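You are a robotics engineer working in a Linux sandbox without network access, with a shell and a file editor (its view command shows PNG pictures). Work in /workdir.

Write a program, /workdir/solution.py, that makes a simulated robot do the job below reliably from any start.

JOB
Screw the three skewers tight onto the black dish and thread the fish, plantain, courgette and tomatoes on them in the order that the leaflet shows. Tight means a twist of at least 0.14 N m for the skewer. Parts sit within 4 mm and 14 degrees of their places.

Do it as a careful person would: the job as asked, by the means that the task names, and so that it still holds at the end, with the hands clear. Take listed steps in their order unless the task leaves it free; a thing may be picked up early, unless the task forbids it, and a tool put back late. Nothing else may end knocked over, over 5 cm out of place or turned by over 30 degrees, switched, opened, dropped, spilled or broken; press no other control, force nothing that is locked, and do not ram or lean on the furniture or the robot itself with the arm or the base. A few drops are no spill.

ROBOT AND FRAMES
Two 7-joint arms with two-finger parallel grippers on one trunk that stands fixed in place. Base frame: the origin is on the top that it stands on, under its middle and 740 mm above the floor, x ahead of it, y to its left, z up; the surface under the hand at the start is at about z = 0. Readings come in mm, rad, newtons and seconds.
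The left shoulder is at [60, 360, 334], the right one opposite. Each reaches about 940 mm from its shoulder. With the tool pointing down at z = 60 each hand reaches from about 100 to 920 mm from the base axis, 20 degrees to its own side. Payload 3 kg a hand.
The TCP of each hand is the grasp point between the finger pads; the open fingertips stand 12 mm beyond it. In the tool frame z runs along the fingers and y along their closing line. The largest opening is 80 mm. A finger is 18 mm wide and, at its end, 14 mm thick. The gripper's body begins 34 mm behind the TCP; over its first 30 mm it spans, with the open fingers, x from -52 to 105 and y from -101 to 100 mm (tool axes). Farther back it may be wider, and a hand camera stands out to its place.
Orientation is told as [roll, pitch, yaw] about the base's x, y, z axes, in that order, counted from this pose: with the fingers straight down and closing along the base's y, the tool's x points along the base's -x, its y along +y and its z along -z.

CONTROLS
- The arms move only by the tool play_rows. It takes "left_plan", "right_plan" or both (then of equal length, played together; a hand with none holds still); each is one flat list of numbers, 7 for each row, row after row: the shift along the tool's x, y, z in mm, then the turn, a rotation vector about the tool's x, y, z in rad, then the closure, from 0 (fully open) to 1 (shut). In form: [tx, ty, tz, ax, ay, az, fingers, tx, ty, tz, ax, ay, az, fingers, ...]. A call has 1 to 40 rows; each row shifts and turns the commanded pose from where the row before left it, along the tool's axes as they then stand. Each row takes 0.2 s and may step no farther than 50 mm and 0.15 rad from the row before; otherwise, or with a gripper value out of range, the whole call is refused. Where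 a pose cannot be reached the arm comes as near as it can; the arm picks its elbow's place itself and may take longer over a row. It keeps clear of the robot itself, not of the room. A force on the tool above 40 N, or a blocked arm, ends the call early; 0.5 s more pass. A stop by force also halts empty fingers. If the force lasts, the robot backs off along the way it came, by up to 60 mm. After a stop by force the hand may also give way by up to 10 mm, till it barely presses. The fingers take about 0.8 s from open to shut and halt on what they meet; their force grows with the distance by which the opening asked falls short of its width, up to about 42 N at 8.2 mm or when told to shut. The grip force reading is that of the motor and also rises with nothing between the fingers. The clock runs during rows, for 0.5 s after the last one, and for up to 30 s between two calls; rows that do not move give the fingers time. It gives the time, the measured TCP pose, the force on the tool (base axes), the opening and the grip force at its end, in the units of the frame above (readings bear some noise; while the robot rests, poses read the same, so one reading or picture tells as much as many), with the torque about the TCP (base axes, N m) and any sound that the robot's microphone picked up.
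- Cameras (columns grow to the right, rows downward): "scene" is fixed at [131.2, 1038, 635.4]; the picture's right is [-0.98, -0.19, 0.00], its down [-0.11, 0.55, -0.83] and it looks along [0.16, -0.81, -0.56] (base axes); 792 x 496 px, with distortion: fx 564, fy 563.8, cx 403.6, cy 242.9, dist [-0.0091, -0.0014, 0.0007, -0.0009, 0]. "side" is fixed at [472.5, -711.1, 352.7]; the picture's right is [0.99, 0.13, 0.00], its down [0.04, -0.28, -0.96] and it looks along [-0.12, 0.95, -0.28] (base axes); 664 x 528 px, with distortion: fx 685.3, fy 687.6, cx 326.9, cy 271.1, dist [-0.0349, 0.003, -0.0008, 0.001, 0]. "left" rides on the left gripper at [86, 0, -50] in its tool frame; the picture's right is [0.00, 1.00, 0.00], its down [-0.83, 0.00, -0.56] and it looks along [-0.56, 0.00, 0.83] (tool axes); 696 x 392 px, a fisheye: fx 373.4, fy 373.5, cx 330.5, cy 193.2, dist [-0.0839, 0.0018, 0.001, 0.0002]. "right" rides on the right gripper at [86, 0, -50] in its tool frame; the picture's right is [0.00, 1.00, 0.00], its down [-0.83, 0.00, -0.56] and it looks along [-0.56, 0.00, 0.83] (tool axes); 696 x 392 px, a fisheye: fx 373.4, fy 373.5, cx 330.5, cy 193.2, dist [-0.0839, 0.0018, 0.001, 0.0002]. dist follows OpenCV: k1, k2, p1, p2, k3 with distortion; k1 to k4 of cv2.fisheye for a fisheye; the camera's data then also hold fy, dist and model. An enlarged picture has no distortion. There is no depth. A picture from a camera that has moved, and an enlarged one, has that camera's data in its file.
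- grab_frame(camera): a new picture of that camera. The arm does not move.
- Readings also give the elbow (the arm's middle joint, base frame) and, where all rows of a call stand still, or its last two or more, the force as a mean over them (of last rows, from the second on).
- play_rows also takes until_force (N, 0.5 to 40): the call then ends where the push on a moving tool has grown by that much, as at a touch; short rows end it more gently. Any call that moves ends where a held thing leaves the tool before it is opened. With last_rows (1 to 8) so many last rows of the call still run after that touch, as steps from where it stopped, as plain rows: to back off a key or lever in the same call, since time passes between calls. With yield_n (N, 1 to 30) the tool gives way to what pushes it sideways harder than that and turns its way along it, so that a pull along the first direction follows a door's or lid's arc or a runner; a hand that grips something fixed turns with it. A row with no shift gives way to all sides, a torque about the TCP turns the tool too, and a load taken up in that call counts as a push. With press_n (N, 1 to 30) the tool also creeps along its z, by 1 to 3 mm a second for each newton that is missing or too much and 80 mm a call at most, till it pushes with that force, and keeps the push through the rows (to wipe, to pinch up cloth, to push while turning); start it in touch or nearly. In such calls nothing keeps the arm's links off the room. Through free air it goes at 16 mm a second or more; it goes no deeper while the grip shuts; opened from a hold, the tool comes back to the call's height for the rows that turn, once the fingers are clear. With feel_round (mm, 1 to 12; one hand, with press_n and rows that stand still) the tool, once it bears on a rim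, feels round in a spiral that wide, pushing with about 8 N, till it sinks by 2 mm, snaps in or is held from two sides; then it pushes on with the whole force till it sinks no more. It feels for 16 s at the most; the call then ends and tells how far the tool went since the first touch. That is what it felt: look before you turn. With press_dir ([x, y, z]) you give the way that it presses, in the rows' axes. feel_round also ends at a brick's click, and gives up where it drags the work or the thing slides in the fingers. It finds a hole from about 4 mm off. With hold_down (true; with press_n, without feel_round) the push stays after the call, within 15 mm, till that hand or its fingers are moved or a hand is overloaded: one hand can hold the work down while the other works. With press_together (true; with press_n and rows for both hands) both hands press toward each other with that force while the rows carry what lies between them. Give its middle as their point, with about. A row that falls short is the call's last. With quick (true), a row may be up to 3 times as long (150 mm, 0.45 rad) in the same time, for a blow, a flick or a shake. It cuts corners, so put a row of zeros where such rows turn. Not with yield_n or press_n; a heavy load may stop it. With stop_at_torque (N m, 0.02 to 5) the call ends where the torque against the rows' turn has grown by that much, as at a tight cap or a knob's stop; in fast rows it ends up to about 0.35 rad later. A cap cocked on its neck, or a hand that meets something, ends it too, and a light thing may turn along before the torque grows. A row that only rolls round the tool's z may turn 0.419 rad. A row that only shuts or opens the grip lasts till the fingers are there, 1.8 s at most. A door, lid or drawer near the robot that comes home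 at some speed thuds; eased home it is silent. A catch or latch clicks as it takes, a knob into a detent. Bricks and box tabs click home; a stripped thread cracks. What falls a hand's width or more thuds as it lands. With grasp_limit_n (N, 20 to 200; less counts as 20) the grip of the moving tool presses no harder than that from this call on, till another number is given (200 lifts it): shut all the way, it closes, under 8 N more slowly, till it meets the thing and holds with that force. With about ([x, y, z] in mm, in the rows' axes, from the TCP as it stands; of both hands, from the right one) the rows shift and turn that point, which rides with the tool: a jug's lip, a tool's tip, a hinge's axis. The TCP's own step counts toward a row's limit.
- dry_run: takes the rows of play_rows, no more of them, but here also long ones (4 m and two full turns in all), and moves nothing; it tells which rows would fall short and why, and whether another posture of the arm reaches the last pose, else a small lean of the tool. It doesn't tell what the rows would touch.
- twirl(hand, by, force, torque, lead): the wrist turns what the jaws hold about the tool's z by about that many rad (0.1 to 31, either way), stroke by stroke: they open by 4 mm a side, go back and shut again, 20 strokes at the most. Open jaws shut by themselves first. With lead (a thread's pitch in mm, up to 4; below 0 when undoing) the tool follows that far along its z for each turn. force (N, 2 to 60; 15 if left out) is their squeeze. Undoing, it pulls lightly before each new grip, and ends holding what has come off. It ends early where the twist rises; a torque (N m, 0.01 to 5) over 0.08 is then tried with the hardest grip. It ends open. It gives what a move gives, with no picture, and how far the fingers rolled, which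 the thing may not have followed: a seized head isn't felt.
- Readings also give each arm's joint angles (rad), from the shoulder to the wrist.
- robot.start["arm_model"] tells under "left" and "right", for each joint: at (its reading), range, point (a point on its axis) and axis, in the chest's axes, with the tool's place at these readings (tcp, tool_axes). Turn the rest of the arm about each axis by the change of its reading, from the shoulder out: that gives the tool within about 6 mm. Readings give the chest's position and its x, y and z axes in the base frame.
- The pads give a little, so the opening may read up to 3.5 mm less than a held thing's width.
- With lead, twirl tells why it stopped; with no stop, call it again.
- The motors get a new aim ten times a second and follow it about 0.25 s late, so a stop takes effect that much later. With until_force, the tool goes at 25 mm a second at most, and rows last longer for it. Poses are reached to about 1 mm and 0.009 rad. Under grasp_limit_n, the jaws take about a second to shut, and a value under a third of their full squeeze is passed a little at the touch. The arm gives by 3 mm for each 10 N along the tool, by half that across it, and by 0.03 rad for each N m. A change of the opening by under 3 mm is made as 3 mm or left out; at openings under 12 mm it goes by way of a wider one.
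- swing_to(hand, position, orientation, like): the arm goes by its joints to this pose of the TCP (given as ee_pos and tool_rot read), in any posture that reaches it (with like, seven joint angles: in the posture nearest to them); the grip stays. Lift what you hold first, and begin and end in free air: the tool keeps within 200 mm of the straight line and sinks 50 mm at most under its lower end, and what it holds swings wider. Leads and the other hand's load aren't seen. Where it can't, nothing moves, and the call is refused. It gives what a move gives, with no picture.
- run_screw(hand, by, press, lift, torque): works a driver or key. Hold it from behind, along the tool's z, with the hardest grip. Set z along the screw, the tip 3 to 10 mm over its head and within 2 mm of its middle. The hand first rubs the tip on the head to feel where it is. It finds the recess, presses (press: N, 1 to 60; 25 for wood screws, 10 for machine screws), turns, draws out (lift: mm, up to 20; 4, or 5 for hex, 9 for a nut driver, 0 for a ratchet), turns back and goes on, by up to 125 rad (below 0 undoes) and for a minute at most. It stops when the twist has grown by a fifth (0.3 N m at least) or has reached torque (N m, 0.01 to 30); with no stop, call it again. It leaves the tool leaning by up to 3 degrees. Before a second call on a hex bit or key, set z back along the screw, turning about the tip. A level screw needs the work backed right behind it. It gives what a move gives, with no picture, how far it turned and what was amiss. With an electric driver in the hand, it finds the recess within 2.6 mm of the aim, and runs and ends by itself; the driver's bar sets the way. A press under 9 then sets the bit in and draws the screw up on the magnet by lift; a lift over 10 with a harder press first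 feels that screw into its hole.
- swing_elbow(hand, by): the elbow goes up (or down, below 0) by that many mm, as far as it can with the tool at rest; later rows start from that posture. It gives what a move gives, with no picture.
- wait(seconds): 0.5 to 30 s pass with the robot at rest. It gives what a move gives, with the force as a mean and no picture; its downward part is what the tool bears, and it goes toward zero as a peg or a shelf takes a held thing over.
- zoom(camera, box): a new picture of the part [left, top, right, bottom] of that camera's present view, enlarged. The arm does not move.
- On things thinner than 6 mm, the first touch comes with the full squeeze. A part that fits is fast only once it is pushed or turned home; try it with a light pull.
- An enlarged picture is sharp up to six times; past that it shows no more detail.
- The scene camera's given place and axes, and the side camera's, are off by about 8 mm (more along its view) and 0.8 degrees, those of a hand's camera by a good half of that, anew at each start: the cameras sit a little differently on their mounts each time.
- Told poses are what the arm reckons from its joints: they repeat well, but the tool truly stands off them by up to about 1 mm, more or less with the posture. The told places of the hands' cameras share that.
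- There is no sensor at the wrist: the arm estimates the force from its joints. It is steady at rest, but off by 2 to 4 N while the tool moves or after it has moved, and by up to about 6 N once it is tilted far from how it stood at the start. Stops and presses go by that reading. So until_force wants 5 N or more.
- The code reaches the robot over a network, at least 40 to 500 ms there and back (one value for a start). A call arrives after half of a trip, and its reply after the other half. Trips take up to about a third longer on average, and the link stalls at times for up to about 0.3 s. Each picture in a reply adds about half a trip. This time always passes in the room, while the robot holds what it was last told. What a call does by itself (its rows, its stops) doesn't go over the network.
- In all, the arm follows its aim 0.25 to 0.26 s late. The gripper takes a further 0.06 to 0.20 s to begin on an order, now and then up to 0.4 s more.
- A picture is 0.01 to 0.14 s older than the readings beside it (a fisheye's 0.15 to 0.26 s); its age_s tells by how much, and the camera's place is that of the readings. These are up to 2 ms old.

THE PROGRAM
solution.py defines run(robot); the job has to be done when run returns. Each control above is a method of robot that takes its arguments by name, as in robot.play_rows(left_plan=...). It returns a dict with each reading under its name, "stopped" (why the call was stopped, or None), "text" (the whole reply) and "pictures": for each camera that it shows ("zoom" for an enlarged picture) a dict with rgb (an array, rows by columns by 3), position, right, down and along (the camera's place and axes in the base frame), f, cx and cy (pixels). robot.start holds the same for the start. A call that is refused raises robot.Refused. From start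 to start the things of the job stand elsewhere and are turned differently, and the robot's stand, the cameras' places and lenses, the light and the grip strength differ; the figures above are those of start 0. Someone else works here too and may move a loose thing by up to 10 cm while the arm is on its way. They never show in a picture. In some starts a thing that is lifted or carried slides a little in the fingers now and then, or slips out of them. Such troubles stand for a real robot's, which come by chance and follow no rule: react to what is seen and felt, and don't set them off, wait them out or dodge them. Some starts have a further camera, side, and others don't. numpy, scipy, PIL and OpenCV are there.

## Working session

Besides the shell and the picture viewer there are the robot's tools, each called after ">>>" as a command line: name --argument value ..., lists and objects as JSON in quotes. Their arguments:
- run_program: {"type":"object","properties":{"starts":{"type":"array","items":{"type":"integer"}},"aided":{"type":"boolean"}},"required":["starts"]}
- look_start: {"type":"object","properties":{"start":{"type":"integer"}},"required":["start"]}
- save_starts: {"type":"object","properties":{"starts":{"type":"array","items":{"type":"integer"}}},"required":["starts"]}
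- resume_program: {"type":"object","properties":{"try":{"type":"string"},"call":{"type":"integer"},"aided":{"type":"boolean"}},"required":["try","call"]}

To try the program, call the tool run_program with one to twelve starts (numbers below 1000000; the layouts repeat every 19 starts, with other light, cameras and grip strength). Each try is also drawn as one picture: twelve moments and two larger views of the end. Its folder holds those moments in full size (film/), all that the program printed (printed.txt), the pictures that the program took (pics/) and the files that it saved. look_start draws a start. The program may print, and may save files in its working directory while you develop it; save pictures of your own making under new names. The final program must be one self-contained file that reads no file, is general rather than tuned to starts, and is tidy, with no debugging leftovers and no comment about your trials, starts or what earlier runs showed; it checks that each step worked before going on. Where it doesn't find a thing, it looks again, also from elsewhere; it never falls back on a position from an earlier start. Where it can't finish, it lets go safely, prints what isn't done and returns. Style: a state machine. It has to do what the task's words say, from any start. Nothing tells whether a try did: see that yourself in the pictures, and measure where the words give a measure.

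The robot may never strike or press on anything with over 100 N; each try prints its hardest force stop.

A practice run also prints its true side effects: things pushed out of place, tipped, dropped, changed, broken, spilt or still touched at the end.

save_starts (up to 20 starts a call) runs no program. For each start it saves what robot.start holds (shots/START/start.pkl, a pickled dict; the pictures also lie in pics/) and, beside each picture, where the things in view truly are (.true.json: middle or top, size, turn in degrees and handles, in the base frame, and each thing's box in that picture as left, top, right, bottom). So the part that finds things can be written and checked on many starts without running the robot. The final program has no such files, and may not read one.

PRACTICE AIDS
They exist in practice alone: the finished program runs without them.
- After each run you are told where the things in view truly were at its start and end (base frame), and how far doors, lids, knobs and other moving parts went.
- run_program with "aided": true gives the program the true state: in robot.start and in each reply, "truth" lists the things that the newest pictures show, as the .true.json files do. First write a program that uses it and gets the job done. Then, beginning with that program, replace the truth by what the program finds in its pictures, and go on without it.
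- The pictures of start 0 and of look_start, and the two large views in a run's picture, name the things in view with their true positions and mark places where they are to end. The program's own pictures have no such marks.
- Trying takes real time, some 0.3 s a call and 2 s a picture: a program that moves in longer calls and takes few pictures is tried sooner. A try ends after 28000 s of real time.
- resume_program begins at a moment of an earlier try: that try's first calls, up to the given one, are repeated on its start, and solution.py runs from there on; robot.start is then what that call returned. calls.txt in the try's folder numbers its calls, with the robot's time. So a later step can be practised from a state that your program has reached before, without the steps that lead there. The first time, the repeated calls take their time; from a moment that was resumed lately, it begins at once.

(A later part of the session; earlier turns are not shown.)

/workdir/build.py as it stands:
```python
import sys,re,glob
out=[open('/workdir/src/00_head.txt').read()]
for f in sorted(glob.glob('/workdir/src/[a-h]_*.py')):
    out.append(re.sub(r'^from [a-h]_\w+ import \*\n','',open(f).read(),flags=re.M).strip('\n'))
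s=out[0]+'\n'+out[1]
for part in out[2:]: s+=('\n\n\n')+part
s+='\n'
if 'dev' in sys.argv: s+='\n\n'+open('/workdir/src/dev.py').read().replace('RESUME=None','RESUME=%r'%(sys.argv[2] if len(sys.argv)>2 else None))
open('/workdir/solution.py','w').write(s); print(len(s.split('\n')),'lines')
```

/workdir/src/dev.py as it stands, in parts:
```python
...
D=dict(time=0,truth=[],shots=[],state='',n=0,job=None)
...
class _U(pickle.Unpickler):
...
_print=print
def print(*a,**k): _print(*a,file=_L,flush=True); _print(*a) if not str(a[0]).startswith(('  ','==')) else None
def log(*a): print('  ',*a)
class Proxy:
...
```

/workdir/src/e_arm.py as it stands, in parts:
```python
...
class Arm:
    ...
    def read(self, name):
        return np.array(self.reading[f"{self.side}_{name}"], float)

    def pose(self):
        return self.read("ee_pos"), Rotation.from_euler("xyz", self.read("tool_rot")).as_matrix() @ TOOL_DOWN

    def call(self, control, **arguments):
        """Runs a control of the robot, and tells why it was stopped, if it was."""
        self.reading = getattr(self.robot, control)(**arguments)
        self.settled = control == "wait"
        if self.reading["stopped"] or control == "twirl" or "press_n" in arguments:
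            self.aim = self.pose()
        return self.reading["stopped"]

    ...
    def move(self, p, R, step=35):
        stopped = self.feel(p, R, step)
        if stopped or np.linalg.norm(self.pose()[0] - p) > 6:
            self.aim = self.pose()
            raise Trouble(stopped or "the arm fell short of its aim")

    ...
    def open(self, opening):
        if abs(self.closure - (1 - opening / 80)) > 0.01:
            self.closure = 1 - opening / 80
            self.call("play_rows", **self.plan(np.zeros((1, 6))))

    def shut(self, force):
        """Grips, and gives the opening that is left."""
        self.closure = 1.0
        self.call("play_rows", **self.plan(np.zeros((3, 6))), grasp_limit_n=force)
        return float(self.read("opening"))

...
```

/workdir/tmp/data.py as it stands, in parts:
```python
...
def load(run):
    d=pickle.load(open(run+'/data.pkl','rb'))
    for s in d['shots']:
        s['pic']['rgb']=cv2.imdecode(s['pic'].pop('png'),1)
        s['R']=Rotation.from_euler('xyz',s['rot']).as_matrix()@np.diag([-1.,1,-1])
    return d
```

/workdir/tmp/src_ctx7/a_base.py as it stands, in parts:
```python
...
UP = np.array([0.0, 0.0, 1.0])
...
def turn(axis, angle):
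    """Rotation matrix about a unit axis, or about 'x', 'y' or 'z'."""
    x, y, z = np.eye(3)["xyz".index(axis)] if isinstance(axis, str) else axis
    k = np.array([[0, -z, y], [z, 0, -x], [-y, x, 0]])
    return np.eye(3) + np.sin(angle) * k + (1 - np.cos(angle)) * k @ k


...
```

>>> run_program --starts '[48,61,64,51]' --aided true

```text
start 48: the program ran to its end; ended at 1378 s after 863 calls; force stops 0; side effects: grill fish2 broken; picture: runs/045_start48/film.png
truly, at the start (base frame, mm): skewer dish middle [395.0, -107.0, 15.0], turned -5.0 degrees; plantain slice middle [433.0, 270.0, 11.0], turned -128.0 degrees; fish chunk middle [267.0, 65.0, 25.0], turned 20.0 degrees; courgette slice middle [384.0, -233.0, 9.0], turned -13.0 degrees; cherry tomato middle [180.0, -404.0, 14.0], turned -114.0 degrees; courgette slice middle [469.0, -494.0, 9.0], turned 125.0 degrees; cherry tomato middle [503.0, -328.0, 14.0], turned 168.0 degrees; plantain slice middle [254.0, 312.0, 11.0], turned -109.0 degrees; fish chunk middle [433.0, 179.0, 25.0], turned -146.0 degrees; fish chunk middle [343.0, 120.0, 25.0], turned 11.0 degrees; courgette slice middle [525.0, -266.0, 9.0], turned -112.0 degrees; cherry tomato middle [367.0, -535.0, 14.0], turned -133.0 degrees; plantain slice middle [193.0, 238.0, 11.0], turned -166.0 degrees; skewer middle [241.0, -455.0, 85.0], turned -90.0 degrees; skewer middle [316.0, -456.0, 85.0], turned -90.0 degrees; skewer middle [391.0, -456.0, 85.0], turned -90.0 degrees
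truly, at the end (base frame, mm): skewer dish middle [395.0, -105.0, 15.0], turned -5.0 degrees; plantain slice middle [383.0, -104.0, 92.0], turned -77.0 degrees; fish chunk middle [307.0, -96.0, 70.0], turned -3.0 degrees; courgette slice middle [383.0, -103.0, 45.0], turned -27.0 degrees; cherry tomato middle [309.0, -97.0, 113.0], turned 0.0 degrees; courgette slice middle [458.0, -111.0, 70.0], turned -175.0 degrees; cherry tomato middle [457.0, -110.0, 92.0], turned -163.0 degrees; plantain slice middle [457.0, -110.0, 117.0], turned -78.0 degrees; fish chunk middle [382.0, -104.0, 115.0], turned -7.0 degrees; fish chunk middle [458.0, -111.0, 49.0], turned -18.0 degrees; courgette slice middle [307.0, -96.0, 91.0], turned -103.0 degrees; cherry tomato middle [383.0, -104.0, 67.0], turned 4.0 degrees; plantain slice middle [308.0, -97.0, 47.0], turned 61.0 degrees; skewer middle [457.0, -111.0, 91.0], turned -124.0 degrees; skewer middle [308.0, -97.0, 91.0], turned -39.0 degrees; skewer middle [383.0, -104.0, 91.0], turned -19.0 degrees
carry: the tomato has slipped out of the fingers
inspect: the tomato is not on its post

start 61: the program ran to its end; ended at 1474 s after 811 calls; force stops 0; side effects: none; picture: runs/045_start61/film.png
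truly, at the start (base frame, mm): skewer dish middle [191.0, 86.0, 15.0], turned -3.0 degrees; plantain slice middle [206.0, 261.0, 11.0], turned -108.0 degrees; fish chunk middle [321.0, 277.0, 25.0], turned -85.0 degrees; courgette slice middle [273.0, -341.0, 9.0], turned 156.0 degrees; cherry tomato middle [192.0, -48.0, 14.0], turned 111.0 degrees; courgette slice middle [404.0, -11.0, 9.0], turned 3.0 degrees; cherry tomato middle [408.0, -198.0, 26.0], turned -86.0 degrees; plantain slice middle [406.0, 186.0, 11.0], turned 122.0 degrees; fish chunk middle [425.0, 430.0, 25.0], turned 82.0 degrees; fish chunk middle [502.0, 139.0, 13.0], turned -41.0 degrees; courgette slice middle [463.0, 68.0, 9.0], turned -133.0 degrees; cherry tomato middle [397.0, 74.0, 14.0], turned 87.0 degrees; plantain slice middle [320.0, 508.0, 11.0], turned -162.0 degrees; skewer middle [368.0, -241.0, 85.0], turned -99.0 degrees; skewer middle [442.0, -253.0, 85.0], turned -99.0 degrees; skewer middle [516.0, -266.0, 85.0], turned -99.0 degrees
truly, at the end (base frame, mm): skewer dish middle [192.0, 79.0, 15.0], turned -5.0 degrees; plantain slice middle [106.0, 87.0, 47.0], turned -77.0 degrees; fish chunk middle [180.0, 80.0, 115.0], turned -7.0 degrees; courgette slice middle [105.0, 87.0, 91.0], turned -130.0 degrees; cherry tomato middle [181.0, 81.0, 67.0], turned 122.0 degrees; courgette slice middle [180.0, 80.0, 45.0], turned 17.0 degrees; cherry tomato middle [105.0, 87.0, 113.0], turned -103.0 degrees; plantain slice middle [181.0, 81.0, 92.0], turned 67.0 degrees; fish chunk middle [105.0, 87.0, 70.0], turned -5.0 degrees; fish chunk middle [256.0, 73.0, 49.0], turned -10.0 degrees; courgette slice middle [254.0, 74.0, 70.0], turned -124.0 degrees; cherry tomato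 middle [254.0, 74.0, 92.0], turned 87.0 degrees; plantain slice middle [254.0, 74.0, 117.0], turned 139.0 degrees; skewer middle [255.0, 73.0, 91.0], turned -61.0 degrees; skewer middle [105.0, 87.0, 91.0], turned -31.0 degrees; skewer middle [180.0, 80.0, 91.0], turned -60.0 degrees

start 64: the program ran to its end; ended at 1351 s after 834 calls; force stops 0; side effects: none; picture: runs/045_start64/film.png
truly, at the start (base frame, mm): skewer dish middle [314.0, -216.0, 15.0], turned -87.0 degrees; plantain slice middle [185.0, -299.0, 11.0], turned 158.0 degrees; fish chunk middle [437.0, -156.0, 13.0], turned -111.0 degrees; courgette slice middle [526.0, -420.0, 9.0], turned -44.0 degrees; cherry tomato middle [513.0, -560.0, 14.0], turned 45.0 degrees; courgette slice middle [491.0, -331.0, 9.0], turned -87.0 degrees; cherry tomato middle [185.0, -528.0, 14.0], turned -178.0 degrees; plantain slice middle [452.0, -236.0, 11.0], turned 176.0 degrees; fish chunk middle [153.0, -55.0, 18.0], turned -108.0 degrees; fish chunk middle [155.0, 75.0, 25.0], turned -68.0 degrees; courgette slice middle [289.0, -608.0, 9.0], turned -128.0 degrees; cherry tomato middle [511.0, -172.0, 14.0], turned -128.0 degrees; plantain slice middle [454.0, 202.0, 11.0], turned 126.0 degrees; skewer middle [280.0, -545.0, 85.0], turned -90.0 degrees; skewer middle [355.0, -545.0, 85.0], turned -90.0 degrees; skewer middle [430.0, -545.0, 85.0], turned -90.0 degrees
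truly, at the end (base frame, mm): skewer dish middle [315.0, -215.0, 15.0], turned -89.0 degrees; plantain slice middle [316.0, -277.0, 117.0], turned -159.0 degrees; fish chunk middle [316.0, -278.0, 49.0], turned -93.0 degrees; courgette slice middle [315.0, -202.0, 45.0], turned -143.0 degrees; cherry tomato middle [316.0, -279.0, 92.0], turned -172.0 degrees; courgette slice middle [316.0, -277.0, 70.0], turned 69.0 degrees; cherry tomato middle [314.0, -129.0, 113.0], turned -113.0 degrees; plantain slice middle [315.0, -128.0, 47.0], turned 127.0 degrees; fish chunk middle [316.0, -203.0, 115.0], turned -89.0 degrees; fish chunk middle [315.0, -128.0, 70.0], turned -89.0 degrees; courgette slice middle [314.0, -127.0, 91.0], turned -1.0 degrees; cherry tomato middle [314.0, -203.0, 67.0], turned -23.0 degrees; plantain slice middle [315.0, -203.0, 92.0], turned -87.0 degrees; skewer middle [316.0, -278.0, 91.0], turned -59.0 degrees; skewer middle [314.0, -128.0, 91.0], turned -13.0 degrees; skewer middle [315.0, -203.0, 91.0], turned -28.0 degrees
pick: the fingers did not get the plantain

start 51: the program ran to its end; ended at 1514 s after 868 calls; force stops 0; side effects: none; picture: runs/045_start51/film.png
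truly, at the start (base frame, mm): skewer dish middle [335.0, 188.0, 15.0], turned -90.0 degrees; plantain slice middle [222.0, 345.0, 11.0], turned -75.0 degrees; fish chunk middle [225.0, 266.0, 13.0], turned 64.0 degrees; courgette slice middle [371.0, -35.0, 21.0], turned 136.0 degrees; cherry tomato middle [524.0, 79.0, 14.0], turned 117.0 degrees; courgette slice middle [361.0, -207.0, 9.0], turned 90.0 degrees; cherry tomato middle [190.0, -21.0, 14.0], turned -114.0 degrees; plantain slice middle [187.0, 417.0, 11.0], turned 112.0 degrees; fish chunk middle [422.0, 353.0, 18.0], turned -168.0 degrees; fish chunk middle [494.0, 502.0, 19.0], turned 7.0 degrees; courgette slice middle [448.0, 285.0, 9.0], turned 139.0 degrees; cherry tomato middle [185.0, -165.0, 14.0], turned 172.0 degrees; plantain slice middle [203.0, 567.0, 11.0], turned 116.0 degrees; skewer middle [280.0, -145.0, 85.0], turned -90.0 degrees; skewer middle [355.0, -145.0, 85.0], turned -90.0 degrees; skewer middle [430.0, -145.0, 85.0], turned -90.0 degrees
truly, at the end (base frame, mm): skewer dish middle [341.0, 188.0, 15.0], turned -90.0 degrees; plantain slice middle [340.0, 199.0, 92.0], turned 124.0 degrees; fish chunk middle [341.0, 201.0, 115.0], turned -90.0 degrees; courgette slice middle [340.0, 124.0, 70.0], turned 152.0 degrees; cherry tomato middle [340.0, 201.0, 67.0], turned 119.0 degrees; courgette slice middle [341.0, 275.0, 91.0], turned 33.0 degrees; cherry tomato middle [340.0, 125.0, 92.0], turned -98.0 degrees; plantain slice middle [341.0, 125.0, 117.0], turned -21.0 degrees; fish chunk middle [340.0, 275.0, 70.0], turned -91.0 degrees; fish chunk middle [341.0, 125.0, 49.0], turned -91.0 degrees; courgette slice middle [341.0, 200.0, 45.0], turned 113.0 degrees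; cherry tomato middle [341.0, 274.0, 113.0], turned 83.0 degrees; plantain slice middle [341.0, 276.0, 47.0], turned 127.0 degrees; skewer middle [340.0, 275.0, 91.0], turned 56.0 degrees; skewer middle [341.0, 200.0, 91.0], turned -63.0 degrees; skewer middle [341.0, 125.0, 91.0], turned -77.0 degrees
```

```bash
cd /workdir
grep -n "POSTURE\|REFUSED\|DRY" runs/045_*/log.txt | cut -c1-200 | head -20; tmp/f 045_start48 0 900 | grep -n "^==.*fish\|straighten" | cut -c1-100 | head -50
```

```text
runs/045_start48/log.txt:404:   POSTURE [-0.8  -0.02  0.32  1.82 -0.13  2.05 -0.2 ] [-0.48 -0.01  0.    1.82 -0.13  2.06 -0.19]
runs/045_start51/log.txt:6:   POSTURE [-0.07 -0.    0.32  2.31 -0.15  1.42 -0.2 ] [ 0.26 -0.01  0.    2.31 -0.15  1.41 -0.2 ]
runs/045_start51/log.txt:7:   POSTURE [ 0.22 -0.01  0.58  2.31  0.15  1.41  0.2 ] [ 0.8  -0.01  0.    2.31  0.15  1.41  0.2 ]
runs/045_start64/log.txt:5:   POSTURE [ 0.63 -0.07  0.2   2.38  0.17  1.4   0.2 ] [ 0.83 -0.07  0.    2.39  0.16  1.4   0.21]
runs/045_start64/log.txt:25:   POSTURE [-0.11 -0.03 -0.27  2.38 -0.01  0.8  -3.52] [-0.38 -0.03  0.    2.38 -0.    0.79 -3.53]
runs/045_start64/log.txt:50:   REFUSED swing_to it found no way there; nothing moved [ 314. -203.  235.]
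110:== #358 t=731 locate right 'fish', [341, 120, 30], 2
113:== #371 t=748 pick right 'fish', [343, 119, 25], 2
117:== #381 t=765 carry right 'fish', [342, 119, 25], 2
119:== #383 t=766 align right 'fish', [342, 119, 25], 2
120:== #389 t=772 thread right 'fish', [342, 119, 25], 2
126:== #395 t=782 inspect right 'fish', [342, 119, 25], 2
129:== #399 t=784 straighten right 'fish', [342, 119, 25], 2
132:== #412 t=808 inspect right 'fish', [342, 119, 25], 2
136:== #420 t=813 locate right 'fish', [264, 65, 30], 0
139:== #433 t=829 pick right 'fish', [266, 65, 25], 0
143:== #443 t=848 carry right 'fish', [266, 65, 25], 0
145:== #445 t=849 align right 'fish', [266, 65, 25], 0
146:== #451 t=855 thread right 'fish', [266, 65, 25], 0
151:== #459 t=868 inspect right 'fish', [266, 65, 25], 0
243:== #663 t=1121 locate left 'fish', [432, 181, 30], 1
245:== #672 t=1130 pick left 'fish', [433, 180, 25], 1
249:== #682 t=1148 carry left 'fish', [432, 180, 25], 1
251:== #684 t=1154 align left 'fish', [432, 180, 25], 1
252:== #690 t=1159 thread left 'fish', [432, 180, 25], 1
257:== #698 t=1172 inspect left 'fish', [432, 180, 25], 1
```

```bash
cd /workdir && tmp/lg 045_start48 358 420 | cut -c1-260; tmp/lg 045_start48 443 470 | grep -v "^ dish" | cut -c1-200;  tmp/lg 045_start48 682 705 | grep -v "^ dish"| cut -c1-200; grep -n "fish2\|grill" -r runs/045_start48/*.txt | cut -c1-300 | head
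```

```text
== #358 t=731 locate right ('fish', ([341., 120., 30.]), 2)
 fit 2 [342.8 119.6 25.4] tilt 2 yaw 12 q 0.92 || err [-0.2 -0.4 0.4] tilt 0 yaw 11.0
 fit 3 [342.1 119.8 26.3] tilt 3 yaw 12 q 0.80 || err [-0.9 -0.2 1.3] tilt 0 yaw 11.0
== #371 t=748 pick right ('fish', ([343., 119., 25.]), 2)
 descent right [343. 119. 31.] yaw 102 lean -0 roll 0 (([0., -0., 6.]), ([-0., -0., -1.]))
 pick fish [341.8 119.3 24.5] d [-0.8 -0.1 0. ] tilt 0 yaw 12 q 0.70 || err [-1.2 -0.7 -0.5] tilt 0 yaw 11.0
 #378 {'uf': 8} [342.6, 119.4, 30.5] F [-1.5, -1.7, -2.0] Tz -0.33 op 47.7 0.0 
 #379 {'lim': 20} [342.7, 119.4, 30.7] F [-1.4, -1.7, -1.8] Tz -0.34 op 30.0 20.5 
== #381 t=765 carry right ('fish', ([342., 119., 25.]), 2)
 descent right [456. -112. 134.] yaw 84 lean -0 roll -0 (([-0.1, -0. , 6.2]), ([-0., -0., -1.]))
== #383 t=766 align right ('fish', ([342., 119., 25.]), 2)
 dish [381.41 -103.51 6.18] d [-1.27 1.24 -0. ] q 0.82
 dish [381.78 -104.06 6.18] d [0.37 -0.56 -0. ] q 0.76
== #389 t=772 thread right ('fish', ([342., 119., 25.]), 2)
 #391 {'uf': 6} [455.9, -111.7, 170.7] F [1.7, -1.4, 0.4] Tz -0.21 op 29.1 17.9 
 depth 11.0 off [1. -0.2] 
 #392 {'uf': 6} [456.3, -111.5, 149.1] F [1.0, -0.9, -0.6] Tz -0.32 op 28.1 17.6 TOUCH10
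 depth 32.6 off [1.4 -0. ] STOP
 #393 {} [455.0, -111.8, 149.2] F [1.5, -1.1, -0.9] Tz -0.32 op 49.1 0.1 heard: thud
== #395 t=782 inspect right ('fish', ([342., 119., 25.]), 2)
 inspect fish [454.9 -109.5 54.6] d [-0. 1.9 5.6] tilt 0 yaw 13 q 0.34 || err [-3.1 1.5 5.6] tilt 0 yaw -9.0
 TRUTH inspect [([458.0, -111.0, 49.0], -9.0, 0), ([457.0, -111.0, 91.0], -125.0, 0)]
== #399 t=784 straighten right ('fish', ([342., 119., 25.]), 2)
 descent right [455. -111. 58.] yaw 13 lean 40 roll 7 None
 dish [381.32 -104.05 6.19] d [-0.46 0.01 0. ] q 0.88
 #406 {'uf': 8} [454.5, -110.1, 57.1] F [-0.7, -0.1, -2.0] Tz -0.29 op 46.1 0.0 
 #407 {'lim': 20} [455.4, -111.6, 57.4] F [-0.1, -3.2, -2.4] Tz -0.31 op 29.5 18.7 
== #412 t=808 inspect right ('fish', ([342., 119., 25.]), 2)
 inspect fish [461. -107.2 15. ] d [6.5 4. -34. ] tilt 0 yaw -20 q 0.70 || err [3. 3.8 -34. ] tilt 0 yaw -18.0
 inspect fish [457.6 -111.7 47.2] d [3.1 -0.5 -1.8] tilt 0 yaw -8 q 0.40 || err [-0.4 -0.7 -1.8] tilt 0 yaw -18.0
 TRUTH inspect [([458.0, -111.0, 49.0], -18.0, 0), ([457.0, -111.0, 91.0], -124.0, 0)]
== #420 t=813 locate right ('fish', ([264., 65., 30.]), 0)
 fit 2 [266.2 65.9 24.5] tilt 5 yaw 21 q 0.90 || err [-0.8 0.9 -0.5] tilt 0 yaw 20.0
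 fit 3 [265.7 65.5 25.1] tilt 5 yaw 21 q 0.80 || err [-1.3 0.5 0.1] tilt 0 yaw 20.0
== #443 t=848 carry right ('fish', ([266., 65., 25.]), 0)
 descent right [307. -97. 134.] yaw -6 lean 0 roll -0 (([-0.7, 0. , 5.6]), ([0., -0., -1.]))
== #445 t=849 align right ('fish', ([266., 65., 25.]), 0)
== #451 t=855 thread right ('fish', ([266., 65., 25.]), 0)
 #455 {'uf': 6} [307.6, -96.6, 170.7] F [0.4, -0.8, 1.3] Tz -0.3 op 30.9 18.8 
 depth 10.4 off [0.1 0.3] 
 #456 {'uf': 6} [307.6, -96.8, 133.9] F [-0.5, -2.1, -1.6] Tz -0.15 op 30.9 19.3 
 depth 47.2 off [0.1 0.1] 
== #459 t=868 inspect right ('fish', ([266., 65., 25.]), 0)
 inspect fish [307.1 -96. 70.1] d [-1.1 0.9 0.1] tilt 0 yaw -3 q 0.80 || err [0.1 -0. 0.1] tilt 0 yaw -3.0
 TRUTH inspect [([307.0, -96.0, 70.0], -3.0, 0), ([308.0, -97.0, 47.0], 61.0, 0), ([308.0, -97.0, 91.0], -39.0, 0)]
== #463 t=869 locate right ('tomato', ([366., -534., 18.]), 1)
 fit 2 [366.8 -533.7 14.8] tilt 3 yaw -142 q 0.96 || err [-0.2 1.3 0.8] tilt 0 yaw -133.0
== #682 t=1148 carry left ('fish', ([432., 180., 25.]), 1)
 descent left [383. -103. 134.] yaw 175 lean 0 roll 0 (([-0.1, -0. , 3.3]), ([0., 0., -1.]))
== #684 t=1154 align left ('fish', ([432., 180., 25.]), 1)
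== #690 t=1159 thread left ('fish', ([432., 180., 25.]), 1)
 #694 {'uf': 6} [381.1, -103.1, 168.1] F [1.3, -2.0, 0.3] Tz 0.15 op 31.2 19.7 
 depth 10.7 off [-0.3 -0.3] 
 #695 {'uf': 6} [381.4, -103.1, 134.2] F [2.0, -1.7, 0.5] Tz 0.09 op 31.1 19.9 
 depth 44.6 off [-0. -0.3] 
== #698 t=1172 inspect left ('fish', ([432., 180., 25.]), 1)
 inspect fish [386.1 -102.7 130.9] d [4.7 0.1 15.9] tilt 0 yaw -4 q 0.38 || err [4.1 1.3 15.9] tilt 0 yaw -7.0
 inspect fish [384.3 -102.3 122. ] d [3. 0.5 7. ] tilt 0 yaw -7 q 0.38 || err [2.3 1.7 7. ] tilt 0 yaw -7.0
 TRUTH inspect [([395.0, -105.0, 15.0], -5.0, 0), ([383.0, -104.0, 92.0], -77.0, 0), ([383.0, -103.0, 45.0], -27.0, 0), ([382.0, -104.0, 115.0], -7.0, 0), ([383.0, -104.0
```

```bash
cd /workdir/tmp && cat > t45.py <<'EOF'
import re,glob,sys
for f in sorted(glob.glob('/workdir/runs/0[34][0-9]_*/log.txt')):
    if int(f.split('/')[3][:3])<33: continue
    kind=None; cur=None; out={}
    for l in open(f):
        m=re.match(r"== #(\d+) t=(\d+) \S+ (\w+) \w+ \(?'?(\w+)?",l)
        if m: st,kind,t=m[3],m[4],int(m[2])
        m=re.search(r"op ([\d.]+) ([\d.]+)",l)
        if m and kind in sys.argv[1:]:
            if 'grasp_limit' in l: cur=[]; out.setdefault(kind,[]).append(cur)
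            if cur is not None and float(m[2])>5: cur.append('%s/%s%s'%(m[1],m[2],'*'*('TOUCH' in l)))
    for k,v in out.items(): print(f.split('/')[3],k[0],' | '.join(' '.join(c) for c in v))
EOF
python t45.py fish | cut -c1-230
```

```text
033_start24 f 31.2/17.3 31.2/16.6 31.2/16.9 | 31.2/17.3 30.8/17.5 30.4/17.8 | 31.5/17.3 31.5/17.1 31.5/17.3
033_start25 f 30.9/15.9 30.9/16.2 30.9/15.7 | 31.3/17.5 31.3/17.3 | 30.9/15.5 30.9/16.1 | 30.9/16.5 30.9/16.0 | 30.9/16.1 30.9/15.8 | 30.9/17.3 30.9/16.7 | 30.9/16.8 30.9/16.5 | 30.9/17.2 30.9/16.8 | 30.9/16.7 30.9/16.9 | 30.9/16.
037_start29 f 31.3/18.1 31.3/17.1 | 30.2/17.3 30.0/17.5 | 31.3/18.8 31.3/18.5 | 31.3/18.3 31.3/18.2 | 31.3/18.7 31.3/18.2 | 31.3/18.1 31.3/17.2 | 31.3/18.9 31.3/19.0 | 31.3/17.7 31.3/17.7 | 31.3/18.4 31.3/19.0 | 31.3/18.6 31.3/18.
038_start39 f 31.7/16.5 31.6/16.3 31.6/16.2 | 31.7/15.3 31.7/15.7 31.7/15.2 | 31.7/16.0 31.7/15.9 31.7/16.1
038_start40 f 31.0/18.8 31.0/18.7 31.0/18.8 | 30.7/18.9 30.7/18.4 | 31.5/19.1 31.5/19.0 31.4/18.9 | 31.0/18.6 | 31.0/18.5 31.0/19.0 31.0/19.3
038_start41 f 31.6/18.2 31.6/17.0 31.6/17.5 | 31.0/17.2 31.0/18.2 | 31.6/18.1 31.6/18.2 31.6/19.0
039_start41 f 31.0/16.0 31.0/16.1 | 31.6/18.4 31.6/18.0 31.6/18.6
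040_start39 f 31.7/16.1 31.7/15.7 31.7/15.9
041_start43 f 31.2/17.3 31.2/16.9 31.2/17.4 | 31.2/17.7 30.8/16.6 30.8/16.8 | 31.2/17.0 31.2/17.1 31.2/16.8
041_start44 f 31.2/19.0 31.2/19.7 31.2/19.2 | 31.2/19.8 31.2/18.3 31.2/17.8 | 31.2/19.4 31.2/19.6 31.2/19.4
041_start45 f 31.2/18.1 31.2/18.3 31.2/17.9 | 31.2/17.8 31.2/18.0 31.2/17.6 | 31.3/17.4 31.3/18.0 31.3/18.3
041_start46 f 30.4/18.3 30.1/16.8 | 31.8/17.2 | 30.8/17.6 30.8/17.7 30.4/17.2
041_start47 f 31.7/18.3 31.7/18.3 31.5/18.3 | 32.2/17.2 | 31.0/17.2 31.0/16.8 31.0/17.0 | 31.2/17.9 31.2/17.9 31.2/18.3
044_start46 f 30.8/19.4 30.8/19.2 | 31.0/19.2 31.0/18.8 31.0/18.4
045_start48 f 30.0/20.5 29.1/17.9 28.1/17.6 | 29.5/18.7 | 30.9/18.5 30.9/18.8 30.9/19.3 | 31.2/20.2 31.2/19.7 31.1/19.9
045_start51 f 31.2/17.3 31.5/17.8 | 31.2/17.8 31.2/18.0 | 31.8/18.3 31.8/18.1 | 32.5/15.9 | 31.2/16.9 31.2/17.3 31.0/16.8 | 31.8/18.4 31.8/17.9 31.8/18.4
045_start61 f 31.3/18.2 31.2/17.2 31.2/17.4 | 31.7/18.1 31.7/18.1 | 31.7/18.7 31.7/18.4 31.7/18.6 | 31.3/17.2 31.2/17.7 31.2/17.7
045_start64 f 31.0/17.0 31.0/17.3 30.5/15.7 | 30.7/16.5 30.7/15.9 30.7/16.6 | 31.2/16.4 31.2/16.6
```

```bash
cd /workdir/tmp && cat > t46.py <<'EOF'
import re,glob,sys
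import numpy as np
for f in sorted(glob.glob('/workdir/runs/0[34][0-9]_*/log.txt')):
    if int(f.split('/')[3][:3]) not in (33,38,39,40,41,44,45) or 'start25' in f: continue
    kind=None; cur=None; out=[]; desc=''; fy=None
    for l in open(f):
        m=re.match(r"== #(\d+) t=(\d+) \S+ (\w+) \w+ \(?'?(\w+)?",l)
        if m: st,kind,t,n=m[3],m[4],int(m[2]),m[1]
        if kind!=sys.argv[1]: continue
        if st=='pick':
            m=re.search(r"descent \w+ \[.*?\] yaw (\S+) lean (\S+) roll (\S+) .*?\[(.*?)\]",l)
            if m: desc=m
            m=re.search(r"pick \w+ .*err (\[.*?\]) tilt (\S+) yaw (\S+)",l)
            if m: fy=m
        m=re.search(r"op ([\d.]+) ([\d.]+)",l)
        if m:
            if 'grasp_limit' in l and st=='pick': cur=[n,'rel %4.0f lean %3s %s tilt %s err %s'%((float(desc[1])-float(fy[3])+45)%180-45,desc[2],desc[4],fy[2],fy[1]) if fy else '']; out.append(cur)
            if cur is not None and float(m[2])>5 and st in('pick','thread','set_down'): cur.append('%s%s'%(m[1],'*'*('TOUCH' in l)))
    for c in out: print(f.split('/')[3],re.sub(' +',' ',' '.join(c)))
EOF
python t46.py fish | cut -c1-130
```

```text
033_start24 489 rel 1 lean -0 0., 0., 3. tilt 0 err [ 0.3 -0.3 -0.5] 31.2 31.2 31.2
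033_start24 534 rel 90 lean 0 -0., 0., 3. tilt 0 err [ 0.9 0.4 -0.5] 31.2 30.8 30.4
033_start24 1038 rel 1 lean -0 0., 0., 3. tilt 0 err [-1.1 -0.6 -0.5] 31.5 31.5 31.5
038_start39 366 rel 91 lean -0 0., 0., 3. tilt 0 err [-0.6 -0.8 -0.5] 31.7 31.6 31.6
038_start39 408 rel 1 lean -0 0., 0., 3. tilt 0 err [-0.4 -1. -0.5] 31.7 31.7 31.7
038_start39 700 rel 90 lean -0 0., 0., 3. tilt 0 err [-1.2 0.8 -0.5] 31.7 31.7 31.7
038_start40 358 rel 0 lean 15 -1.6, -0. , 5.8 tilt 0 err [ 0.6 -1. -0.5] 31.0 31.0 31.0
038_start40 404 rel 90 lean 44 -6.3, -0. , 6.4 tilt 90 err [ 0.7 -1.2 1.2] 30.7 30.7
038_start40 435 rel 90 lean 0 -0., 0., 3. tilt 0 err [ 0.9 -0.7 -0.5] 31.5 31.5 31.4
038_start40 831 rel 0 lean -0 0., -0., 6. tilt 0 err [ 0.4 -1. -0.5] 31.0
038_start40 914 rel 92 lean 15 -1.6, 0. , 5.8 tilt 0 err [-0.3 0.4 -0.5] 31.0 31.0 31.0
038_start41 459 rel 92 lean 0 -0., 0., 3. tilt 0 err [-0.6 0.4 -0.5] 31.6 31.6 31.6
038_start41 502 rel 15 lean 45 -10.6, -0. , 10.6 tilt 0 err [ 1.3 0.4 -0.5] 31.0 31.0
038_start41 537 rel 91 lean -0 0., -0., 3. tilt 0 err [ 0.4 1.2 -0.5] 31.6 31.6 31.6
039_start41 925 rel 91 lean -3 0.5, 0. , 9. tilt 90 err [ 0.6 -0.2 -0.2] 31.0 31.0
039_start41 955 rel 89 lean 0 -0., 0., 3. tilt 180 err [ 0. 1.1 -0.5] 31.6 31.6 31.6
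040_start39 383 rel 91 lean -0 0., 0., 3. tilt 0 err [-0.7 -0.9 -0.5] 31.7 31.7 31.7
041_start43 373 rel 1 lean 0 -0., 0., 3. tilt 0 err [ 0.1 0.4 -0.5] 31.2 31.2 31.2
041_start43 468 rel 89 lean 0 -0., -0., 3. tilt 0 err [ 1. 0.6 -0.5] 31.2 30.8 30.8
041_start43 709 rel 1 lean 0 -0., -0., 3. tilt 0 err [-0.1 0.6 -0.5] 31.2 31.2 31.2
041_start44 391 rel 0 lean -0 0., 0., 6. tilt 0 err [-0.7 -0.8 -0.5] 31.2 31.2 31.2
041_start44 432 rel 0 lean 0 -0., 0., 9. tilt 0 err [-1. 0.3 -0.5] 31.2 31.2 31.2
041_start44 676 rel 91 lean 45 -6.4, 0. , 6.4 tilt 0 err [-0.8 -0.5 -0.5] 31.2 31.2 31.2
041_start45 298 rel 92 lean 15 -2.3, -0. , 8.7 tilt 0 err [ 0.6 0. -0.5] 31.2 31.2 31.2
041_start45 415 rel 91 lean 0 -0., -0., 6. tilt 0 err [-1.7 -0.5 -0.5] 31.2 31.2 31.2
041_start45 685 rel 91 lean 11 -1.7, -0. , 8.8 tilt 25 err [-1.1 -0.3 1.2] 31.3 31.3 31.3
041_start46 376 rel 92 lean -0 0., -0., 6. tilt 0 err [-0.8 0.1 -0.5] 30.4 30.1
041_start46 517 rel 1 lean -0 0., -0., 3. tilt 0 err [-0.7 0.4 -0.5] 30.8 30.8 30.4
041_start47 441 rel 90 lean 0 -0., 0., 3. tilt 0 err [ 1.5 0.4 -0.5] 31.7 31.7 31.5
041_start47 554 rel 92 lean 0 -0., 0., 15. tilt 0 err [ 1.5 -0.7 -0.5] 31.0 31.0 31.0
041_start47 960 rel 92 lean 44 -6.5, -0. , 6.3 tilt 22 err [ 1.4 1. -1. ] 31.2 31.2 31.2
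044_start46 726 rel 1 lean 51 -9. , -0. , 9.5 tilt 0 err [-0.6 0.5 -0.5] 30.8 30.8
044_start46 758 rel 0 lean 15 -2.3, -0. , 8.7 tilt 0 err [-1.2 -0.3 -0.5] 31.0 31.0 31.0
045_start48 371 rel 91 lean -0 0., -0., 6. tilt 0 err [-1.2 -0.7 -0.5] 30.0 29.1 28.1
045_start48 433 rel 1 lean 0 -0., 0., 6. tilt 0 err [-1.1 -0.2 -0.5] 30.9 30.9 30.9
045_start48 672 rel 1 lean 0 -0., -0., 3. tilt 0 err [-1.6 1.1 -0.5] 31.2 31.2 31.1
045_start51 71 rel 90 lean 30 -3. , -0. , 5.2 tilt 0 err [-0.3 0.9 -0.5] 31.2 31.5
045_start51 358 rel 0 lean -3 0.5, -0. , 9. tilt 28 err [-0.7 0.6 -0.7] 31.2 31.2
045_start51 392 rel 1 lean 0 -0., -0., 3. tilt 0 err [-0.9 1.8 -0.5] 31.8 31.8
045_start51 565 rel 4 lean -9 2.7, 0. , 14.8 tilt 27 err [ 0.4 -1.1 -0.3] 31.2 31.2 31.0
045_start51 802 rel 90 lean -0 0., -0., 3. tilt 0 err [-0.5 0.3 -0.5] 31.8 31.8 31.8
045_start61 333 rel 91 lean -0 0., -0., 9. tilt 0 err [-0.6 0.4 -0.5] 31.3 31.2 31.2
045_start61 500 rel 90 lean 0 -0., -0., 3. tilt 0 err [ 1.4 0.9 -0.5] 31.7 31.7
045_start61 530 rel -1 lean 0 -0., -0., 3. tilt 0 err [-0.2 0.4 -0.5] 31.7 31.7 31.7
045_start61 775 rel 1 lean -0 0., -0., 6. tilt 0 err [-0.8 -0.3 -0.5] 31.3 31.2 31.2
045_start64 317 rel 91 lean 15 -2.3, 0. , 8.7 tilt 0 err [ 0.8 0.6 -0.5] 31.0 31.0 30.5
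045_start64 434 rel 90 lean -0 0., 0., 6. tilt 0 err [-1.6 0.1 -0.5] 30.7 30.7 30.7
045_start64 705 rel 91 lean 10 -1.6, 0. , 8.9 tilt 25 err [0.4 1.8 1.5] 31.2 31.2
```

```bash
cd /workdir && sed -n 376,396p runs/045_start48/calls.txt | cut -c1-170; cat > solution.py <<'EOF'
def run(robot):
    r=robot.wait(seconds=0.5); print(r['right_opening'], r['right_gripper_force'])
    r=robot.grab_frame(camera='right'); print([ (t['name'],t['centre'],t['tilt'],t['yaw'],t['size']) for t in (r['truth']['things'] if isinstance(r['truth'],dict) else r['truth']) if 'fish' in t['name'] or 'skewer' in t['name']])
EOF
```

```text
376 756.8 s wait
377 756.9 s grab_frame
378 759.7 s play_rows
379 761.7 s play_rows
380 763.1 s play_rows
381 764.8 s play_rows
382 766.4 s swing_to
383 766.6 s dry_run
384 767.7 s wait
385 767.9 s grab_frame
386 769.1 s play_rows
387 770.3 s wait
388 770.5 s grab_frame
389 771.5 s play_rows
390 772.4 s play_rows
391 776.2 s play_rows
392 778.8 s play_rows
393 779.8 s play_rows
394 781.3 s play_rows
395 782.4 s play_rows
396 783.5 s wait
```

>>> resume_program --try "045_start48" --call 392 --aided true

```text
start 48: the program ran to its end; ended at 780 s after 2 calls; force stops 0; side effects: grill fish2 broken; grill fish2 is still touched; picture: runs/046_start48/film.png
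truly, at the start (base frame, mm): skewer dish middle [395.0, -107.0, 15.0], turned -5.0 degrees; plantain slice middle [433.0, 270.0, 11.0], turned -128.0 degrees; fish chunk middle [267.0, 65.0, 25.0], turned 20.0 degrees; courgette slice middle [384.0, -233.0, 9.0], turned -13.0 degrees; cherry tomato middle [180.0, -404.0, 14.0], turned -114.0 degrees; courgette slice middle [469.0, -494.0, 9.0], turned 125.0 degrees; cherry tomato middle [503.0, -328.0, 14.0], turned 168.0 degrees; plantain slice middle [254.0, 312.0, 11.0], turned -109.0 degrees; fish chunk middle [433.0, 179.0, 25.0], turned -146.0 degrees; fish chunk middle [343.0, 120.0, 25.0], turned 11.0 degrees; courgette slice middle [525.0, -266.0, 9.0], turned -112.0 degrees; cherry tomato middle [367.0, -535.0, 14.0], turned -133.0 degrees; plantain slice middle [193.0, 238.0, 11.0], turned -166.0 degrees; skewer middle [241.0, -455.0, 85.0], turned -90.0 degrees; skewer middle [316.0, -456.0, 85.0], turned -90.0 degrees; skewer middle [391.0, -456.0, 85.0], turned -90.0 degrees
truly, at the end (base frame, mm): skewer dish middle [395.0, -105.0, 15.0], turned -5.0 degrees; plantain slice middle [433.0, 270.0, 11.0], turned -128.0 degrees; fish chunk middle [267.0, 65.0, 25.0], turned 20.0 degrees; courgette slice middle [383.0, -103.0, 45.0], turned -27.0 degrees; cherry tomato middle [180.0, -404.0, 14.0], turned -114.0 degrees; courgette slice middle [469.0, -494.0, 9.0], turned 125.0 degrees; cherry tomato middle [503.0, -328.0, 14.0], turned 168.0 degrees; plantain slice middle [254.0, 312.0, 11.0], turned -109.0 degrees; fish chunk middle [433.0, 179.0, 25.0], turned -146.0 degrees; fish chunk middle [457.0, -111.0, 143.0], turned -6.0 degrees; courgette slice middle [525.0, -266.0, 9.0], turned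 -112.0 degrees; cherry tomato middle [367.0, -535.0, 14.0], turned -133.0 degrees; plantain slice middle [308.0, -97.0, 47.0], turned 61.0 degrees; skewer middle [457.0, -111.0, 91.0], turned -125.0 degrees; skewer middle [308.0, -97.0, 91.0], turned -39.0 degrees; skewer middle [383.0, -104.0, 91.0], turned -19.0 degrees
28.1 17.5
[('skewer dish', [395.0, -105.0, 15.0], 0, -5.0, [259.0, 120.0, 29.0]), ('fish chunk', [267.0, 65.0, 25.0], 0, 20.0, [34.0, 34.0, 25.0]), ('fish chunk', [433.0, 179.0, 25.0], 0, -146.0, [34.0, 34.0, 25.0]), ('fish chunk', [457.0, -111.0, 143.0], 0, -6.0, [34.0, 34.0, 25.0]), ('skewer', [457.0, -111.0, 91.0], 0, -125.0, [25.0, 25.0, 145.0]), ('skewer', [308.0, -97.0, 91.0], 0, -39.0, [25.0, 25.0, 145.0]), ('skewer', [383.0, -104.0, 91.0], 0, -19.0, [25.0, 25.0, 145.0])]
```

```bash
cd /workdir && cat > tmp/e10.py <<'EOF'
def run(robot):
    D['robot']=robot=Proxy(robot); job=_U(open('/workdir/runs/045_start48/st_0371_pick.pkl','rb')).load(); D['job']=job
    arm=job.arms[1]; arm.reading=robot.start; arm.aim=arm.pose(); arm.closure=1-47.7/80; p,R=arm.aim
    def hold(tag,n=4):
        o=[(arm.shut(20),float(arm.read('gripper_force')))]
        for s in (0.5,2,5,10)[:n]: arm.call('wait',seconds=s); o.append((float(arm.read('opening')),float(arm.read('gripper_force'))))
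        _print(tag,o); arm.open(48)
    def width(tag):
        o=[]
        for ask in (34,33.5,33,32.5):
            c=1-ask/80; arm.call('play_rows',right_plan=[0,0,0,0,0,0,c-0.06,0,0,0,0,0,0,c]); arm.closure=c; o.append((ask,float(arm.read('opening')),float(arm.read('gripper_force'))))
            if o[-1][2]>1.2: break
        _print('width',tag,o); arm.open(48)
    def spin(a):
        q,A=arm.aim; arm.move(q+40*UP,A); A=turn('z',a)@A; arm.move(q+40*UP,A); arm.move(q,A,10)
    width('x0'); spin(-np.pi/2); width('y0'); hold('y'); hold('y',2); hold('y',2); width('y1'); spin(np.pi/2); width('x1'); hold('x'); width('x2'); hold('x',2); width('x3')
EOF
python build.py dev && cat tmp/e10.py >> solution.py
```

```text
2106 lines
```

>>> resume_program --try "045_start48" --call 378 --aided true

```text
start 48: the program ran to its end; ended at 873 s after 55 calls; force stops 0; side effects: none; picture: runs/047_start48/film.png
truly, at the start (base frame, mm): skewer dish middle [395.0, -107.0, 15.0], turned -5.0 degrees; plantain slice middle [433.0, 270.0, 11.0], turned -128.0 degrees; fish chunk middle [267.0, 65.0, 25.0], turned 20.0 degrees; courgette slice middle [384.0, -233.0, 9.0], turned -13.0 degrees; cherry tomato middle [180.0, -404.0, 14.0], turned -114.0 degrees; courgette slice middle [469.0, -494.0, 9.0], turned 125.0 degrees; cherry tomato middle [503.0, -328.0, 14.0], turned 168.0 degrees; plantain slice middle [254.0, 312.0, 11.0], turned -109.0 degrees; fish chunk middle [433.0, 179.0, 25.0], turned -146.0 degrees; fish chunk middle [343.0, 120.0, 25.0], turned 11.0 degrees; courgette slice middle [525.0, -266.0, 9.0], turned -112.0 degrees; cherry tomato middle [367.0, -535.0, 14.0], turned -133.0 degrees; plantain slice middle [193.0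, 238.0, 11.0], turned -166.0 degrees; skewer middle [241.0, -455.0, 85.0], turned -90.0 degrees; skewer middle [316.0, -456.0, 85.0], turned -90.0 degrees; skewer middle [391.0, -456.0, 85.0], turned -90.0 degrees
truly, at the end (base frame, mm): skewer dish middle [395.0, -105.0, 15.0], turned -5.0 degrees; plantain slice middle [433.0, 270.0, 11.0], turned -128.0 degrees; fish chunk middle [267.0, 65.0, 25.0], turned 20.0 degrees; courgette slice middle [383.0, -103.0, 45.0], turned -27.0 degrees; cherry tomato middle [180.0, -404.0, 14.0], turned -114.0 degrees; courgette slice middle [469.0, -494.0, 9.0], turned 125.0 degrees; cherry tomato middle [503.0, -328.0, 14.0], turned 168.0 degrees; plantain slice middle [254.0, 312.0, 11.0], turned -109.0 degrees; fish chunk middle [433.0, 179.0, 25.0], turned -146.0 degrees; fish chunk middle [344.0, 120.0, 25.0], turned 11.0 degrees; courgette slice middle [525.0, -266.0, 9.0], turned -112.0 degrees; cherry tomato middle [367.0, -535.0, 14.0], turned -133.0 degrees; plantain slice middle [308.0, -97.0, 47.0], turned 61.0 degrees; skewer middle [457.0, -111.0, 91.0], turned -125.0 degrees; skewer middle [308.0, -97.0, 91.0], turned -39.0 degrees; skewer middle [383.0, -104.0, 91.0], turned -19.0 degrees
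width x0 [(34, 34.1, 0.5), (33.5, 32.5, 5.7)]
width y0 [(34, 34.5, 0.1), (33.5, 33.7, 0.9), (33, 33.3, 1.9)]
y [(29.2, 18.2), (29.2, 17.5), (29.2, 17.7), (29.2, 17.7), (29.2, 17.9)]
y [(29.0, 18.1), (29.0, 18.3), (29.0, 17.8)]
y [(28.9, 18.7), (28.9, 18.5), (28.9, 18.5)]
width y1 [(34, 34.1, 0.0), (33.5, 33.1, 0.1), (33, 33.1, 0.1), (32.5, 32.1, 0.0)]
width x1 [(34, 34.1, 0.0), (33.5, 34.1, 2.3)]
x [(30.0, 20.5), (29.2, 18.0), (29.2, 17.9), (29.2, 17.6), (29.2, 17.9)]
width x2 [(34, 34.2, 0.0), (33.5, 33.1, 0.0), (33, 33.1, 0.1), (32.5, 32.2, 0.0)]
x [(29.0, 17.9), (29.0, 18.3), (29.0, 18.0)]
width x3 [(34, 34.1, 0.0), (33.5, 34.1, 0.0), (33, 32.9, 0.1), (32.5, 32.9, 0.1)]
```

```bash
cd /workdir/tmp && python t45.py plantain | cut -c1-200 | grep -v "start25\|start29"; python t45.py courgette | cut -c1-200| grep -v "start25\|start29"; grep -h "depth\|^== .* thread" ../runs/04[0-5]_*/log.txt ../runs/038_*/log.txt | awk '/^==/{k=$7; n[k]++; first=1} /depth/{ if(first){ if($2<6) bad[k]++; first=0} } END{for(k in n) print k,n[k],bad[k]}'
```

```text
033_start24 p 40.3/17.7 40.3/17.1 40.3/17.5 | 39.5/17.3 39.5/17.9 39.5/17.6 | 40.3/18.1 40.3/18.1 | 39.1/17.7 39.1/18.7 | 39.5/18.0 39.1/18.3 | 39.5/17.9 39.5/17.5 | 39.5/17.6 39.5/17.8 | 39.1/17.9 39
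035_start14 p 38.5/20.6 38.5/20.4 | 40.0/20.2 40.0/20.6
035_start33 p 38.4/18.4 38.4/18.1 | 40.0/18.2 40.0/18.6
038_start39 p 38.8/18.3 38.8/17.5 38.7/17.2 | 39.9/17.0 39.9/17.4 39.9/17.6 | 38.1/15.6 38.0/15.7 | 40.0/16.1 40.0/16.1 40.0/15.9
038_start40 p 38.9/18.4 38.2/17.0 38.2/17.6 | 39.4/18.6 39.4/17.8 39.4/18.4 | 40.3/17.9 40.2/17.3 40.2/17.8
038_start41 p 37.6/17.0 37.6/16.4 37.6/16.5 | 40.0/16.7 40.0/16.5 40.0/16.6 | 39.9/17.4 39.9/17.2 39.9/17.5
040_start39 p 38.9/16.5
041_start43 p 40.6/18.0 40.6/17.3 40.6/17.3 | 38.6/18.0 38.6/17.6 38.6/17.6 | 39.4/18.5 39.4/17.4 39.4/17.7
041_start44 p 40.4/17.0 40.4/16.7 40.4/21.3 | 39.0/16.5 38.8/20.6 38.8/20.7 | 37.6/16.6 37.6/17.1 37.6/16.4
041_start45 p 40.2/18.5 40.2/19.2 40.0/18.9 | 39.5/17.5 39.5/17.5 39.5/17.8
041_start46 p 39.9/18.8 39.8/18.7 39.8/18.4 | 37.4/19.5 37.4/19.8 37.4/18.9 | 38.1/19.2 38.1/20.2 38.1/20.1
041_start47 p 38.7/17.9 | 41.0/18.4 40.8/18.5 | 38.1/17.3 38.1/16.3 37.8/18.8 | 38.2/17.4 38.2/18.3 37.6/18.0
045_start48 p 39.6/19.7 39.6/19.7 39.6/20.0 | 38.9/20.1 38.9/20.1 38.9/20.4 | 39.6/20.1 39.6/19.6 39.5/20.1
045_start51 p 39.5/16.7 39.5/16.7 39.2/16.6 | 37.5/16.1 37.5/16.3 | 40.0/16.8 40.0/16.4 | 40.0/17.2 40.0/17.1 40.0/17.1
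045_start61 p 37.4/18.3 37.4/18.4 | 40.4/17.7 40.4/18.5 40.4/18.2 | 40.4/18.1 40.4/18.1 40.3/17.6 | 40.2/18.6 40.2/18.6 40.0/18.2
045_start64 p 39.8/18.5 39.8/18.8 | 40.1/18.0 40.1/17.3 40.1/17.3 | 40.1/16.6 40.1/16.0 40.1/16.2 | 37.7/18.9 37.7/18.7 37.7/18.8 37.7/19.1 37.7/18.4 37.7/18.7 37.7/18.4 37.7/18.6 37.7/18.4 37.7/18.7 
033_start24 c 41.0/18.6 41.0/17.2 | 41.4/18.1 41.4/17.9 41.4/17.9 | 41.4/17.8 41.4/18.1 41.4/17.4
038_start39 c 41.8/16.0 41.8/16.3 41.8/15.4 | 39.9/17.1 39.9/17.6 39.9/17.6 | 40.2/16.0 40.1/15.6 40.1/15.8
038_start40 c 41.1/19.0 41.1/18.5 41.1/18.6 | 41.1/18.9 41.1/18.2 41.1/18.3 | 41.0/18.7 41.0/18.5 40.8/17.8
038_start41 c 38.4/17.5 38.4/17.8 38.4/17.7 | 40.9/15.9 40.9/15.8 40.9/16.4 | 40.6/15.6 40.6/15.7 40.6/15.5
040_start39 c 40.0/15.5 39.9/15.4 39.9/15.3
041_start43 c 41.3/17.1 41.3/15.6 41.3/15.9 | 40.6/16.7 40.6/16.7 40.6/16.9 | 41.0/16.9 41.0/16.7 41.0/17.0
041_start44 c 41.6/18.0 41.4/18.9 41.4/18.3 | 41.4/19.0 41.4/18.3 41.2/18.8 | 41.6/19.0 41.6/17.8 41.6/18.6
041_start45 c 40.6/17.9 40.6/18.5 40.6/17.7 | 40.4/17.9 40.4/17.9 40.3/18.2 | 41.1/17.9 41.0/17.9 41.0/17.8
041_start46 c 38.2/18.8 38.2/19.3 38.2/18.8 | 39.4/18.4 39.4/18.7 39.4/18.9 | 39.8/18.7 39.8/18.5 39.6/18.2
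041_start47 c 40.3/16.3 40.3/16.7 40.3/16.6 | 39.8/17.3 39.8/16.4 39.7/18.6 | 41.0/17.1 40.8/16.7 40.8/17.7
045_start48 c 38.4/18.7 38.4/18.2 38.4/18.1 | 40.0/19.0 40.0/18.5 40.0/18.1 | 41.0/17.3 41.0/17.4 41.0/17.5
045_start51 c 39.2/17.5 39.2/17.4 39.2/16.9 | 40.0/15.9 39.8/16.1 39.8/15.6 | 41.5/15.7 41.5/16.2 41.5/16.0
045_start61 c 41.1/16.3 41.1/16.8 41.1/16.9 | 41.3/17.6 41.2/17.7 41.2/18.3 | 40.8/16.6 40.8/17.1 40.6/19.1
045_start64 c 38.6/16.7 38.6/17.4 38.6/16.8 | 41.5/18.4 41.5/18.6 | 41.8/15.9 41.8/16.6 41.8/16.1
('courgette', 37 
('plantain', 35 
('tomato', 36 1
('fish', 36 
```

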